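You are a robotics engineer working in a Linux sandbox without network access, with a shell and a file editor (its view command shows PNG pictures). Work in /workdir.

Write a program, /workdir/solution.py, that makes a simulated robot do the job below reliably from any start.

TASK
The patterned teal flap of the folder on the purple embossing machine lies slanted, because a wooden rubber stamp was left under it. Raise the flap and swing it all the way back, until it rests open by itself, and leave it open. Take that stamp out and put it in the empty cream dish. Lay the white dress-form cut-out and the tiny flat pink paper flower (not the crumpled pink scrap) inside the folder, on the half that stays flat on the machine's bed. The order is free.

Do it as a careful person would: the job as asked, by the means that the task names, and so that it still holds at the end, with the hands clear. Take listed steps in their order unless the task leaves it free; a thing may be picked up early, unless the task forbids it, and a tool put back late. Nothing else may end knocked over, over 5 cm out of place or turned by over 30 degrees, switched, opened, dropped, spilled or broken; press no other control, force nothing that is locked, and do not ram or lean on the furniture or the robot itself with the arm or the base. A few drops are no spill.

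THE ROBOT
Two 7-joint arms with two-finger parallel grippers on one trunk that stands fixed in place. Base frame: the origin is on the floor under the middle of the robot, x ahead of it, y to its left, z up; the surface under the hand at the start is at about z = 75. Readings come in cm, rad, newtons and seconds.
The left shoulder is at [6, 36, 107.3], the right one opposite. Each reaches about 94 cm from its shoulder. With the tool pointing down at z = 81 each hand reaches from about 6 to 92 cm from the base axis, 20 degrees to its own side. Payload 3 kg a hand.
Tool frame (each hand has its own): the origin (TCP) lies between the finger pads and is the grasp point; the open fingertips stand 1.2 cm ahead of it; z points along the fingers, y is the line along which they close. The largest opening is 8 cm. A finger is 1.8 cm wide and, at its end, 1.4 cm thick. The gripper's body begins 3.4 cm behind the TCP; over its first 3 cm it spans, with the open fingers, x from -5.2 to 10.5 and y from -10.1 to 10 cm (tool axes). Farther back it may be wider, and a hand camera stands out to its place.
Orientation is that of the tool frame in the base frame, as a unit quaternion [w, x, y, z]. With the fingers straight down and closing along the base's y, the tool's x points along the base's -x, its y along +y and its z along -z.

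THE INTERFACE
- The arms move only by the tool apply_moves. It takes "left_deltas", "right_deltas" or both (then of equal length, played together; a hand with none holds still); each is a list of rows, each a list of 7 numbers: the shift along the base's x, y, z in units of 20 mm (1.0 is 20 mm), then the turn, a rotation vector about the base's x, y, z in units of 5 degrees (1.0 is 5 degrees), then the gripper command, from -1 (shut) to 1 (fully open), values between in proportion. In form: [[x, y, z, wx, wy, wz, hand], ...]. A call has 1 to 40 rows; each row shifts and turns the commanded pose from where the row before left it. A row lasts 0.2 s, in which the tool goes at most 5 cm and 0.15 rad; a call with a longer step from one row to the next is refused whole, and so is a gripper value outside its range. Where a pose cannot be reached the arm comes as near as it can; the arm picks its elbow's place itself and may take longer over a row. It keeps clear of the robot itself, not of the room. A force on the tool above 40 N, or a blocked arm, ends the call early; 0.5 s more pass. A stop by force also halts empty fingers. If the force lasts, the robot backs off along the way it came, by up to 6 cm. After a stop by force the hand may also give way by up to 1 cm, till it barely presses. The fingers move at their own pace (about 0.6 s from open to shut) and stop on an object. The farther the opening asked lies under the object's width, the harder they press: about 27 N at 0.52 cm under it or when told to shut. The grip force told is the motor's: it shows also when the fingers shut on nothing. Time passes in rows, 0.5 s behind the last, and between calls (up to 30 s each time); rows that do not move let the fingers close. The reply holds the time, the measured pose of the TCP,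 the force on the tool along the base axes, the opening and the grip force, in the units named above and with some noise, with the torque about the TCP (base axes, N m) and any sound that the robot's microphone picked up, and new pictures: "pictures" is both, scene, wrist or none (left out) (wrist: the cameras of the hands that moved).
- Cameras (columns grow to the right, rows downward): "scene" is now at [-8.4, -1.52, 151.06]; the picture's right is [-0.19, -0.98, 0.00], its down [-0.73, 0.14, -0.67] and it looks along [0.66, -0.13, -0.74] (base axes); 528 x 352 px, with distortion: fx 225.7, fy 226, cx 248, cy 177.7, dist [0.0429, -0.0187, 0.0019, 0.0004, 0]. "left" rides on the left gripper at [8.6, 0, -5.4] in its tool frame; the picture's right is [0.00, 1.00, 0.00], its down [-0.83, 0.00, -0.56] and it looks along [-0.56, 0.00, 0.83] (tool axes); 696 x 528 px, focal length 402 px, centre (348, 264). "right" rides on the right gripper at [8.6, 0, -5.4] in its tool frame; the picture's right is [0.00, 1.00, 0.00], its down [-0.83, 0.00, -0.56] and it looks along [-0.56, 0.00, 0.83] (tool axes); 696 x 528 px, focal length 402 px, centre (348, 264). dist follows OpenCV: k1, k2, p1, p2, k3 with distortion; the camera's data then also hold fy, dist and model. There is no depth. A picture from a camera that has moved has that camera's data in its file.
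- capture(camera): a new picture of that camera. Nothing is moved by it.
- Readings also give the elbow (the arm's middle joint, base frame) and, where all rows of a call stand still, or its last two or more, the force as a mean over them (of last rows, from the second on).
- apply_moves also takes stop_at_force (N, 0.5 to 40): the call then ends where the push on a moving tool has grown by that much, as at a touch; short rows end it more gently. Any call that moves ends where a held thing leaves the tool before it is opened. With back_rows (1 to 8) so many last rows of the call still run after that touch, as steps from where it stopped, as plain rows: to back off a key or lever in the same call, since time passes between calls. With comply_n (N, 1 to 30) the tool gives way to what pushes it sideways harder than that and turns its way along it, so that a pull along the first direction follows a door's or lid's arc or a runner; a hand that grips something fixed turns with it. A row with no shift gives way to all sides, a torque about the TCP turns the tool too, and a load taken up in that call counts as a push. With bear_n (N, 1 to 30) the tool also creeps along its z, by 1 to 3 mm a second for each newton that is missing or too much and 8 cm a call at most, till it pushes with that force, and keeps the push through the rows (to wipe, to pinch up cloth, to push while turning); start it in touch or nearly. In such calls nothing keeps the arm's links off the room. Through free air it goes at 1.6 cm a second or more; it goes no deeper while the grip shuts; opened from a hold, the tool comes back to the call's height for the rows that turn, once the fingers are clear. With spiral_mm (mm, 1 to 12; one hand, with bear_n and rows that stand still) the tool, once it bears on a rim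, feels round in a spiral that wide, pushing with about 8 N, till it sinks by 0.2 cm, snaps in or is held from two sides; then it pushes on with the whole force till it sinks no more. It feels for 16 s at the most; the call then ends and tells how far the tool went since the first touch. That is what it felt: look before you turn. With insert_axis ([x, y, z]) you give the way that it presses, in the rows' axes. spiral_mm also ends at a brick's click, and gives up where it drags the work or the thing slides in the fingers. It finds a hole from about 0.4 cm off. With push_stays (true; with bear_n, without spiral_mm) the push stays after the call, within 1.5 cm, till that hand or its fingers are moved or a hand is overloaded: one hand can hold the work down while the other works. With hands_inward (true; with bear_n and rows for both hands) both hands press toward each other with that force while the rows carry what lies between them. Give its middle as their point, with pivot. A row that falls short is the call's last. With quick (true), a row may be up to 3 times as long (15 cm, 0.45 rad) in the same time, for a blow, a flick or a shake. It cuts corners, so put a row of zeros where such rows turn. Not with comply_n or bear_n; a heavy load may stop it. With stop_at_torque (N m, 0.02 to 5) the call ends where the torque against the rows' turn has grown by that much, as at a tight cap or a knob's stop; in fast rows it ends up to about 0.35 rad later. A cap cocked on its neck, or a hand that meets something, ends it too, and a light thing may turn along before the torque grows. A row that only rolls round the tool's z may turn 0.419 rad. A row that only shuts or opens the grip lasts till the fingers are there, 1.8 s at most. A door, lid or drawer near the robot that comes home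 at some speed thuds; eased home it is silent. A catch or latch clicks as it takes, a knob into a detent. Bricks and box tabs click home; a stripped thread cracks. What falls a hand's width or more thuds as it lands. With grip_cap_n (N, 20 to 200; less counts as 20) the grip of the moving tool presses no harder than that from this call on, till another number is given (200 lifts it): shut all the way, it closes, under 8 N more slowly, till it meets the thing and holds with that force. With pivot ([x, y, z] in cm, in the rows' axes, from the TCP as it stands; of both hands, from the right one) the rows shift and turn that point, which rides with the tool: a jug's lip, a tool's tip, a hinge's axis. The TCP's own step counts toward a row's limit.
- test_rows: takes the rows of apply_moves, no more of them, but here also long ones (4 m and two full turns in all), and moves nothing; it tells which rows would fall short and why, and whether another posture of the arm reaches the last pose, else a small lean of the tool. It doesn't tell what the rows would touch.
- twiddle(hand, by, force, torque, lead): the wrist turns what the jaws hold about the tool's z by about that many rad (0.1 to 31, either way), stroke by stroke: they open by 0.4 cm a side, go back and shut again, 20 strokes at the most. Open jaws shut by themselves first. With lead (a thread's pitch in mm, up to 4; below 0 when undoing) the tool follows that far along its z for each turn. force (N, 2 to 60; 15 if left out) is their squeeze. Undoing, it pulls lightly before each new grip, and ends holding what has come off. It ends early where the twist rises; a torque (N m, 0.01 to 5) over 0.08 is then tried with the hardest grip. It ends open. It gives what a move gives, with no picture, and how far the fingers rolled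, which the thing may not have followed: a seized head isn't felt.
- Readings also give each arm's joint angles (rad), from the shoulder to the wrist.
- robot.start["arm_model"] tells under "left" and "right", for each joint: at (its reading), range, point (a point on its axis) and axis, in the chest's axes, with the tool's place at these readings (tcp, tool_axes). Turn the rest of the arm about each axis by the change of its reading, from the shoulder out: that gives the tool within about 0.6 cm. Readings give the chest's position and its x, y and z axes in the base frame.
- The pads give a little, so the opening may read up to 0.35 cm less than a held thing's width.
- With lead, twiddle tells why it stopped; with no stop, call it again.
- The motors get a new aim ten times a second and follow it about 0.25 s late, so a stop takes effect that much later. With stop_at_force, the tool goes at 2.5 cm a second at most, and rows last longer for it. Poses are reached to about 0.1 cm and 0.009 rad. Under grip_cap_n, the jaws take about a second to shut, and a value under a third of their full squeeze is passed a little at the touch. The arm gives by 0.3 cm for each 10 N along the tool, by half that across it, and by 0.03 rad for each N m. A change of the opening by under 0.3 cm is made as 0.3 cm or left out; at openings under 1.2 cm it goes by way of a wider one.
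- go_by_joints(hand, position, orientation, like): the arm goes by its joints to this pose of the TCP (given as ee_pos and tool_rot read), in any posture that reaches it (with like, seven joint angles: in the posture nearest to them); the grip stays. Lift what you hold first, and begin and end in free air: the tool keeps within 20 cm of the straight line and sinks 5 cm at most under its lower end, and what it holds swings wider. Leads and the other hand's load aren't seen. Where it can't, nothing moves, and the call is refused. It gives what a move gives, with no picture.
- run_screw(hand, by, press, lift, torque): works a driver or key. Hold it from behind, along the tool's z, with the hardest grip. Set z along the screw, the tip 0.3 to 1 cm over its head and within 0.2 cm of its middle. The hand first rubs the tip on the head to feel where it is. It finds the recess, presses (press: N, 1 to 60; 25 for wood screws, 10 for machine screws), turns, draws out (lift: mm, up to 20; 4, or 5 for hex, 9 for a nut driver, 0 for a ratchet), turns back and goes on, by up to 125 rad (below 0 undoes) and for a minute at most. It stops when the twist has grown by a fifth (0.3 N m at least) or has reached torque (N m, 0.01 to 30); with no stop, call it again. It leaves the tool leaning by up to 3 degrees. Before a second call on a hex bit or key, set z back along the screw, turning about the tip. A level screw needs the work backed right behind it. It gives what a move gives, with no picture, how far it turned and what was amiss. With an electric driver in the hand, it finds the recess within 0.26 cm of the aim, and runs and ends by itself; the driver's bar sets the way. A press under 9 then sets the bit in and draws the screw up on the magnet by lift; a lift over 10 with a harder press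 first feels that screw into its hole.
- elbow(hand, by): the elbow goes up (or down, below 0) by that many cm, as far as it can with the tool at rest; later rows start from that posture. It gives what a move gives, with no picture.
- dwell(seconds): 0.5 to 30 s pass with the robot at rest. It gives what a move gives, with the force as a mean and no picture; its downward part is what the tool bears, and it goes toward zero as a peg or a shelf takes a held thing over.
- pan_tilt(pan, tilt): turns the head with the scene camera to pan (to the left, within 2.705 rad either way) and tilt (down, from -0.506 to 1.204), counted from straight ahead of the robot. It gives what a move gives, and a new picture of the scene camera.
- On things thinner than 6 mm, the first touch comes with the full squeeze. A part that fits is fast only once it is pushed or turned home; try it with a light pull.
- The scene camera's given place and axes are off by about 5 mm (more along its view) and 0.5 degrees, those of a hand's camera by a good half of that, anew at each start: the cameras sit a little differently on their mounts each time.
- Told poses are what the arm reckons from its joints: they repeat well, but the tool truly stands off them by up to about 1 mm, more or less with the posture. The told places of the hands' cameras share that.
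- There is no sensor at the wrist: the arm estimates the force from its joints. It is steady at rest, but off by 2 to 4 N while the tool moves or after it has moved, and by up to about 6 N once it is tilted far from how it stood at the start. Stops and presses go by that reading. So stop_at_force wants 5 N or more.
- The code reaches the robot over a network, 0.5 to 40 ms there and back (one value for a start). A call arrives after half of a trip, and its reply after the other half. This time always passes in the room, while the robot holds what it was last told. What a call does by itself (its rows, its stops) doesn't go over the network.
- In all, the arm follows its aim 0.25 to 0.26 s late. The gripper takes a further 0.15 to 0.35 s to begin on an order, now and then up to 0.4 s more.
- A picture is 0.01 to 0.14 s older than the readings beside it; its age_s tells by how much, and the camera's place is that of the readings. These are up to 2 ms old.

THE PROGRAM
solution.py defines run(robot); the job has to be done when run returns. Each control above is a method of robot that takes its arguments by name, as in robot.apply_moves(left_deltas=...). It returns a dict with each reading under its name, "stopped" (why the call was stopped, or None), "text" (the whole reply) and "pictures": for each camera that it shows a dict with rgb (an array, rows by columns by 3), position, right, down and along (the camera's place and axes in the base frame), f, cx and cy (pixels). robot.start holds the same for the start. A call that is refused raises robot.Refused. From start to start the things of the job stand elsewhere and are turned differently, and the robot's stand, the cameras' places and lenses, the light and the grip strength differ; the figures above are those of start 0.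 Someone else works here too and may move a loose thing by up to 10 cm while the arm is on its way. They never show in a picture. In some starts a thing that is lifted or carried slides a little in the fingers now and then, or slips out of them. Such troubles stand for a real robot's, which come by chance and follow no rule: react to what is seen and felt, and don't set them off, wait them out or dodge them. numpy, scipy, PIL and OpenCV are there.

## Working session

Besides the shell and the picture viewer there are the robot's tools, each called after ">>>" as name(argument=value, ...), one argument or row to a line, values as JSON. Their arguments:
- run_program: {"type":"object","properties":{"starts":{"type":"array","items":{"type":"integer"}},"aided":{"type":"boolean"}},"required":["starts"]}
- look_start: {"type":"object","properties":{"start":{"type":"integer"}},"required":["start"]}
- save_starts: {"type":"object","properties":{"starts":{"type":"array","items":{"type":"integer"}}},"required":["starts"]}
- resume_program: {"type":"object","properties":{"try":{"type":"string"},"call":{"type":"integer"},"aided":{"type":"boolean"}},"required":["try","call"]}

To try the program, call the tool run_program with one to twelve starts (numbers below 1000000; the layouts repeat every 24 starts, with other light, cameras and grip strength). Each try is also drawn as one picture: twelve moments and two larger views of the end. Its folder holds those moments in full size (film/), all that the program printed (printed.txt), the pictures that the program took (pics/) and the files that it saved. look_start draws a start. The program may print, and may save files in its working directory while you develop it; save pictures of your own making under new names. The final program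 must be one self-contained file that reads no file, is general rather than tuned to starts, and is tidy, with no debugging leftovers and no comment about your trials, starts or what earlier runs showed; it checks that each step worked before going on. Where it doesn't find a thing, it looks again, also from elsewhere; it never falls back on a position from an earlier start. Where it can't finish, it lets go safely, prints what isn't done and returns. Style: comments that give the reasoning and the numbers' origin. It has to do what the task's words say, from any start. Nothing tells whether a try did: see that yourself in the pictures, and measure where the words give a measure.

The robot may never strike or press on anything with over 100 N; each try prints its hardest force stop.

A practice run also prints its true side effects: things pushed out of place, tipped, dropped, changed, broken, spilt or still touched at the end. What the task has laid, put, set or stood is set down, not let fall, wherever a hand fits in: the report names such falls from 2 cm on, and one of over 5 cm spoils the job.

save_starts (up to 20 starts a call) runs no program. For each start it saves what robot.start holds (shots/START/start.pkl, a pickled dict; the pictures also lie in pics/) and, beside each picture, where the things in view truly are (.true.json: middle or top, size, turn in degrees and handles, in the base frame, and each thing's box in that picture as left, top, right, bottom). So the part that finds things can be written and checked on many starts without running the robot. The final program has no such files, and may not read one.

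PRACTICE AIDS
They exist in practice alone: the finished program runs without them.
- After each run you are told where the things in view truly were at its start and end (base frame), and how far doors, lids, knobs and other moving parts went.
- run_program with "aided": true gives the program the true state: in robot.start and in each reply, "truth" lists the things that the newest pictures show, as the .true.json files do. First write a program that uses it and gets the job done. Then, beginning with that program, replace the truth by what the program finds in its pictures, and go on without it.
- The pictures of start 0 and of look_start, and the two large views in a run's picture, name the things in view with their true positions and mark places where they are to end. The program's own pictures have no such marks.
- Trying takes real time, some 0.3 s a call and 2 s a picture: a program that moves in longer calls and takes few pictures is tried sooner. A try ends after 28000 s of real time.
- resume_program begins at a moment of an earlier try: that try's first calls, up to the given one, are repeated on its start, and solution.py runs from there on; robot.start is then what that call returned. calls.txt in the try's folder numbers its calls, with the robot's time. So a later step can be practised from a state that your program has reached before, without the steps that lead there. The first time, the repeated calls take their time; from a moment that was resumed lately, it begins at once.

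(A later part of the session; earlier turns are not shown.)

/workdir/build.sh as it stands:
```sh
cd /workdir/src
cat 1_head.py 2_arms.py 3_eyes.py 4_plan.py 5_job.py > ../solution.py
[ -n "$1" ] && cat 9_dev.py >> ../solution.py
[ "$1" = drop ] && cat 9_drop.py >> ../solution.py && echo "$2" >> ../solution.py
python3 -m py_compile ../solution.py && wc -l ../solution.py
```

```bash
cd /workdir; cat src/5_job.py
```

```text
# ---------------------------------------------------------------- the job

class Job:
    """Looks, does the first thing that is still to do, and looks again, till nothing is left. So each
    step is checked, and whatever slipped, was moved or fell back is simply done once more."""

    TRIES = 10      # for each step
    # Where the hand takes its pictures (place from the hinge's middle, lean). The first two show
    # the desk from places 15 cm apart, for heights; the third shows all of the folder.
    SURVEY = (((-23.0, -12.0, 101.0), -14.0), ((-19.0, 2.0, 101.0), -12.0), ((-12.0, -5.0, 99.0), -5.0))
    # For a thing that they miss: close over the bed, which may glare from afar, and round about.
    SEARCH = (((-7.0, -8.0, 96.0), -18.0), ((-10.0, 9.0, 100.0), -14.0), ((-28.0, 6.0, 96.0), -14.0),
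              ((-28.0, -18.0, 96.0), -14.0), ((-10.0, -20.0, 100.0), -14.0), ((-20.0, -6.0, 92.0), -5.0))

    def __init__(self, robot):
        self.arms = Arms(robot)
        self.room = Room(self.arms)
        self.eyes = Eyes(robot, self.arms, self.room)
        self.plan = Planner(self.arms, self.room)
        self.views = []
        self.stamp = None
        self.last_held = {}     # where the hand last had each thing
        self.fallen = set()
        self.missed = np.zeros(3)   # where a thing was last aimed at in vain
        self.tries = Counter()
        self.left = ["open the flap", "put the stamp in the dish", "lay the dress form", "lay the flower"]

    def run(self):
        self.find_machine()
        while step := self.next_step():
            step()
            self.survey()

    def next_step(self):
        """Judges the newest views. Returns what to do next, or None when all is done."""
        flap = self.room.machine.flap
        if flap < 70.0:         # it hides the stamp, and would fall back from here
            self.tick("open the flap", False)
            return partial(self.swing, FLAP_UPRIGHT)
        stamp = self.stamp or self.search("stamp")
        flap_open = self.tick("open the flap", flap > FLAP_OPEN - 10.0)
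        if not self.tick("put the stamp in the dish", self.room.in_dish(stamp) and abs(stamp.pitch) < 25.0):
            return partial(self.move_stamp, stamp)
        if not flap_open:
            return partial(self.swing, FLAP_OPEN)
        form = self.search("form")
        if not self.tick("lay the dress form", self.in_folder(form)):
            flower = self.eyes.find("flower", self.views)
            return partial(self.fetch, form, "folder", footprint(flower) if flower and self.in_folder(flower) else ())
        flower = self.search("flower")
        apart = cKDTree(footprint(form)).query(flower.foot)[0] > 0.7
        if not self.tick("lay the flower", self.in_folder(flower) and apart):
            return partial(self.fetch, flower, "folder", footprint(form))
        return None

    def tick(self, task, done):
        self.left = [other for other in self.left if other != task] + ([] if done else [task])
        return done

    def attempt(self, step):
        self.tries[step] += 1
        if self.tries[step] > self.TRIES:
            raise GiveUp(f"{self.TRIES} tries with the {step} failed")

    def in_folder(self, thing):
        """Whether all of its outline lies on the flat half, give or take the 2 mm that seeing errs by."""
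        along, across, height = self.room.machine.to_local(footprint(thing)).T
        return (height.min() > BED - 0.1 and np.abs(along).max() < FLAP_HALF + 0.2
                and -FLAP_WIDTH - 0.2 < across.min() and across.max() < -0.4)

    # ------------------------------------------------------------ getting about

    @staticmethod
    def parking(hand):
        """High and drawn back to the hand's own side, clear of the other arm's work."""
        side = 1 if hand == "left" else -1
        return make_pose((46.0, 30.0 * side, 104.0), -42.0 * side, 12.0)

    def go(self, hand, goal):
        start = self.arms.pose(hand)
        if np.abs(start - goal).max() < 0.5:
            return True
        path = [goal] if self.room.machine is None else self.plan.route(hand, start, goal)
        return bool(path) and not self.arms.move(hand, path) and np.linalg.norm((self.arms.pose(hand) - goal)[:3]) < 1.0

    def travel(self, hand, goal):
        """Takes the empty, open hand to a pose, with the other one out of its way. Tells whether it got there."""
        other = HANDS[1 - HANDS.index(hand)]
        self.go(other, self.parking(other))
        if self.arms.opening[hand] < OPEN:
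            self.arms.grip(hand, OPEN)
        return self.go(hand, goal)

    def let_go(self):
        """Sets down what a hand still holds, straight below it, and takes both hands away."""
        for hand in HANDS:
            if self.arms.opening[hand] < 1.0:
                self.set_down(hand, self.arms.pose(hand), self.arms.pose(hand)[2] - TABLE, self.arms.width(hand))
            self.go(hand, self.parking(hand))

    # ------------------------------------------------------------ looking

    def view_from(self, place, lean):
        machine = self.room.machine
        pose = make_pose(machine.to_base(place), machine.yaw, lean)
        middle = machine.to_base([0.0, -FLAP_WIDTH / 2, 0.0])
        near, far = HANDS if middle[1] < 0 else HANDS[::-1]
        hand = near if self.arms.reaches(near, pose) or not self.arms.reaches(far, pose) else far
        self.travel(hand, pose)
        return self.eyes.look(hand)     # a picture from short of the pose is good too

    def find_machine(self):
        """The teal folder is looked for in the first pictures, then along the desk from their height."""
        guess = self.eyes.rough_machine(self.eyes.first_views)
        for x, y in itertools.product((55.0, 40.0, 68.0), (-5.0, 25.0, -35.0)):
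            if guess is None:
                hand = "left" if y > 0 else "right"
                self.travel(hand, make_pose((x, y, 108.0), 0.0, -8.0))
                guess = self.eyes.rough_machine([self.eyes.look(hand)])
        if guess is None:
            raise GiveUp("the teal folder is not to be seen")
        self.room.machine = guess
        for _ in range(3):
            views = [self.view_from(*station) for station in self.SURVEY]
            self.room.machine, share = fit_machine(views, self.eyes.rough_machine(views) or guess, fixed=False)
            if share > 0.6 and np.hypot(self.room.machine.x - guess.x, self.room.machine.y - guess.y) < 6.0:
                return self.survey(views)
            guess = self.room.machine
        raise GiveUp("the teal patch does not have the folder's shape")

    def survey(self, views=None):
        """Measures the flap, and finds the dish, the stamp and whatever else stands about."""
        room = self.room
        self.views = views or [self.view_from(*station) for station in self.SURVEY]
        room.machine, _ = fit_machine(self.views, room.machine, fixed=True)
        for view in self.views:
            view.hide(folder_sheets(room.machine)[1], 3)
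        # The open flap may have come down over the filled dish; then neither dish nor stamp need be seen again.
        covered = room.machine.flap > 120.0 and self.stamp and room.in_dish(self.stamp)
        dish = self.eyes.find("dish", self.views) if covered else self.search("dish")
        if dish:
            room.dish = dish.foot[:2]
        desk = room.machine.to_base([-14.0, -6.0, TABLE])
        room.set_clutter(raised_points(self.views[1], self.views[::2], desk, 32.0))
        self.stamp = self.locate("stamp") or (self.stamp if covered and room.in_dish(self.stamp) else None)
        if self.stamp:
            room.unclutter(self.stamp)

    def locate(self, name):
        """A thing that has fallen may have bounced, and may lie any way up; the flower looks much the same then."""
        usual = self.eyes.find(name, self.views)
        if name not in self.fallen or name == "flower" or usual and usual.fit > 0.45:     # toppled, they fit by less
            return usual
        tumbled = self.eyes.find_tumbled(name, self.views, self.last_held[name], 18.0 if name == "stamp" else 10.0)
        if tumbled:     # two pictures from closer by, in front of the flap, settle its height and attitude
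            a, b, _ = self.room.machine.to_local(tumbled.middle())
            close = [self.view_from((min(a, -15.0), b + side, 87.0), 0.0) for side in (-5.0, 5.0)]
            tumbled = self.eyes.find_tumbled(name, self.views + close, tumbled.middle(), 1.5)
        if usual and tumbled:
            apart = np.linalg.norm(usual.middle() - tumbled.middle())
            if apart < 0.8 and not tumbled.pitch or apart > 4.0 and usual.fit > tumbled.fit:
                return usual
        return tumbled or usual

    def search(self, name):
        """In the survey's views, then from elsewhere; last, in case it has toppled from the hand."""
        thing = self.locate(name)
        for station in self.SEARCH:
            thing = thing or self.eyes.find(name, [self.view_from(*station)])
        if thing is None and name in self.last_held:
            self.fallen.add(name)
            thing = self.locate(name)
        if thing is None:
            raise GiveUp(f"the {name} is not to be seen")
        if thing.tumbled or name == "stamp":
            self.room.unclutter(thing)
        return thing

    # ------------------------------------------------------------ the flap

    def swing(self, angle):
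        """Takes the flap's free edge between the fingers, without pinching it, and leads it round."""
        self.attempt("flap")
        plan = self.plan.swing(angle)
        if plan is None:
            raise GiveUp("no hand gets at the flap's edge")
        hand, before, arc, after, askew = plan
        arms = self.arms
        if not self.travel(hand, before):
            return
        arms.grip(hand, self.plan.FLAP_GAP)
        if arms.move(hand, arc[:1], step=1.0, stop_at_force=10.0):
            arms.move(hand, [before], step=1.0)
            return
        for first in range(0, len(arc) - 1, 6):
            # The narrowest gap in which the flap lies askew with 0.4 cm of play on either side.
            slant = np.radians(askew[first:first + 7].max())
            arms.grip(hand, max(1.4, 2 * (TIP * np.sin(slant) + 0.4) / np.cos(slant)))
            if arms.move(hand, arc[first + 1:first + 7], step=1.2, stop_at_force=15.0):
                after = shifted(arms.pose(hand), -5.0 * axes_of(arms.pose(hand))[:, 2])
                break
        arms.grip(hand, 3.5)
        arms.move(hand, [after], step=1.0)

    # ------------------------------------------------------------ the loose things

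    def move_stamp(self, stamp):
        """The upright flap may be in the way at the stamp, the open one at the dish. If neither lets one
        grip do it, or the stamp has toppled, it is first set down on the bed, where it is easier to get at."""
        machine = self.room.machine
        other = FLAP_UPRIGHT if machine.flap > 120.0 else FLAP_OPEN
        for goal, flap in itertools.product(("dish", "folder"), (machine.flap, other)):
            self.room.machine = replace(machine, flap=flap)
            grasp = self.plan.fetch(stamp, goal, ())
            self.room.machine = machine
            if grasp:
                return self.swing(flap) if flap == other else self.fetch(stamp, goal, ())
        return self.drag(stamp)

    def fetch(self, thing, goal, taken):
        """Takes the thing to the "dish" or the "folder", clear of the points in `taken`."""
        leaning = thing.name == "form" and thing.pitch      # pinched aslant, its thin edge catches in a pad
        grasp = None if leaning else self.plan.fetch(thing, goal, taken)
        if grasp is None:
            return self.drag(thing)
        self.attempt(thing.name)
        grasp = self.aim(grasp)
        if grasp:
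            if self.pick(grasp):
                if not thing.tumbled:
                    self.fallen.discard(thing.name)
                self.deliver(grasp, goal, taken)
            self.last_held[thing.name] = self.arms.pose(grasp.hand)[:3]

    def drag(self, thing):
        """What the fingers do not fit round is drawn into the open under their tips, slowly, so that they
        follow it down. It may come only part of the way; then this is done again."""
        self.attempt(thing.name)
        plan = self.plan.drag(thing)
        if plan is None:
            raise GiveUp(f"no hand gets at the {thing.name}")
        hand, pose, shift = plan
        arms = self.arms
        if self.travel(hand, shifted(pose, self.plan.HOVER * UP)):
            arms.grip(hand, 0.0)
            self.touch_down(hand, pose, 3.0)
            arms.move(hand, [shifted(arms.pose(hand), shift)], step=0.13, bear_n=8.0)
            self.last_held[thing.name] = arms.pose(hand)[:3]
            arms.move(hand, [at_height(arms.pose(hand), pose[2] + self.plan.HOVER)], step=1.0)
            arms.grip(hand, OPEN)

    def aim(self, grasp):
        """Looks at the thing from just over the grasp, and corrects that. If it is not seen there, it may
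        have been moved: None. But if the next survey finds it at the same place, it is merely hidden."""
        old = grasp.thing
        if not self.travel(grasp.hand, shifted(grasp.pose, self.plan.HOVER * UP)):
            return None
        if old.tumbled:         # it has just been seen from close by
            return grasp
        new = self.eyes.find(old.name, [self.eyes.look(grasp.hand)])
        if new and np.linalg.norm(new.foot - old.foot) < 0.8:
            turn = 0.0 if old.name == "flower" else wrap(new.yaw - old.yaw, 180.0)
            if abs(turn) <= 8.0:
                return replace(grasp, pose=grasp.pose + np.array([*(new.foot - old.foot), turn, 0.0, 0.0]), thing=new)
        hidden = np.linalg.norm(old.foot - self.missed) < 0.5
        self.missed = old.foot
        return grasp if hidden else None

    def touch_down(self, hand, pose, beyond):
        """Down to a touch, or to `beyond` cm under the pose; tells how far over the pose it ends. The
        force reading drifts, so a touch well over the pose counts only when it is felt there twice.
        From a touch the hand goes 1 mm back: fingers that move while they press on something jam."""
        arms, felt = self.arms, np.inf
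        if arms.pose(hand)[2] > pose[2] + 1.5:
            arms.move(hand, [shifted(pose, 1.2 * UP)], step=1.0, stop_at_force=10.0)
        while arms.move(hand, [shifted(pose, -beyond * UP)], step=0.1, stop_at_force=TOUCH):
            before, felt = felt, arms.pose(hand)[2]
            arms.move(hand, [at_height(pose, felt + 0.1)])
            if felt < pose[2] + 0.3 or felt > before - 0.2:
                break
        return arms.pose(hand)[2] - pose[2]

    def pick(self, grasp):
        """Tells whether the fingers have closed on something of the thing's width."""
        arms, hand, stamp = self.arms, grasp.hand, grasp.thing.name == "stamp"
        arms.grip(hand, grasp.opening)
        # Paper is taken where the fingertips touch its support. A leaning piece has none under it, and
        # is kept at the tips too: higher up, a thin edge may stay caught in a pad.
        beyond = 0.0 if stamp else 0.3 if grasp.thing.tumbled else 1.5
        if self.touch_down(hand, grasp.pose, beyond) < 0.8:
            if grasp.thing.face_down:       # its petals slope like a roof; only the base, over them, can be pinched
                arms.move(hand, [shifted(arms.pose(hand), 0.27 * UP)])
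                arms.grip(hand, FLOWER_BASE - 0.05, grip_cap_n=20)
                return True
            arms.grip(hand, 0.0, grip_cap_n=200 if stamp else 20)       # paper gets the lightest grip
            if abs(arms.width(hand) - grasp.width) < 0.9 and not arms.readings["stopped"]:
                return True
            arms.grip(hand, grasp.opening)
        arms.move(hand, [shifted(grasp.pose, self.plan.HOVER * UP)], step=2.0)
        self.plan.failed.append(grasp.pose)
        return False

    def deliver(self, grasp, goal, taken):
        """Carries the thing to its place. If the way is barred, it goes back to where it was taken."""
        arms, hand = self.arms, grasp.hand
        width, trail = arms.width(hand), [arms.pose(hand)]
        for _ in range(3):
            _, pose, path = self.plan.put(grasp, arms.pose(hand), goal, taken)
            if path is None:
                break
            stopped = arms.move(hand, path[:1], step=1.0)
            trail.append(path[0])
            for via in path[1:]:
                stopped = stopped or arms.move(hand, [via], step=2.0)
                trail += [] if stopped else [via]
            if stopped:                                 # fingers that have lost their thing need time to shut
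                arms.grip(hand, arms.opening[hand])
            if arms.width(hand) < 0.6 * width:          # it slipped out; the next survey finds it
                self.fallen.add(grasp.thing.name)
                arms.move(hand, [shifted(arms.pose(hand), 4.0 * UP)])
                return arms.grip(hand, OPEN)
            if stopped or np.linalg.norm((arms.pose(hand) - path[-1])[:3]) > 1.0:
                break
            if goal == "folder":
                return self.strip(hand, pose) if grasp.thing.face_down else self.set_down(hand, pose, 0.8, width)
            dish = self.eyes.find("dish", [self.eyes.look(hand, grasp.load)])
            shift = np.zeros(2) if dish is None else dish.foot[:2] - self.room.dish
            self.room.dish = self.room.dish + shift
            if np.linalg.norm(shift) < 0.6:
                return self.set_down(hand, shifted(pose, (*shift, 0.0)), 0.5 * grasp.thing.tumbled, width)
        arms.move(hand, trail[:0:-1] or trail, step=2.0)
        return self.set_down(hand, trail[0], 0.3, width)

    def set_down(self, hand, pose, beyond, width):
        """Opens by just 1 cm, so as to shove nothing, and goes straight up."""
        self.touch_down(hand, pose, beyond)
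        self.arms.grip(hand, width + 1.0)
        here = self.arms.pose(hand)
        self.arms.move(hand, [shifted(here, 2.0 * UP), shifted(here, 5.0 * UP)], step=1.0)

    def strip(self, hand, pose):
        """The face-down flower tends to stay caught in a pad. So it is pressed on the bed, with about
        8 N, while the fingers open, till the camera shows it lying there."""
        arms = self.arms
        pinch = arms.opening[hand]
        for _ in range(3):
            arms.grip(hand, pinch)
            self.touch_down(hand, pose, 0.8)
            arms.move(hand, [shifted(arms.pose(hand), -0.4 * UP)], step=0.3)
            arms.grip(hand, 3.5, grip_cap_n=200)
            arms.move(hand, [shifted(pose, self.plan.HOVER * UP)], step=1.0)
            if self.eyes.find("flower", [self.eyes.look(hand)]):
                break


def run(robot):
    job = Job(robot)
    try:
        job.run()
        print("Done: the flap lies open, the stamp is in the dish, the form and the flower are in the folder.")
    except (GiveUp, robot.Refused) as reason:
        print(f"Stopped, because {reason}. Not done, or not confirmed: {'; '.join(job.left)}.")
    job.let_go()
```

```bash
cd /workdir; bash build.sh; cmp solution.py dev/plain_052.py && echo same
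```

```text
1414 ../solution.py
same
```

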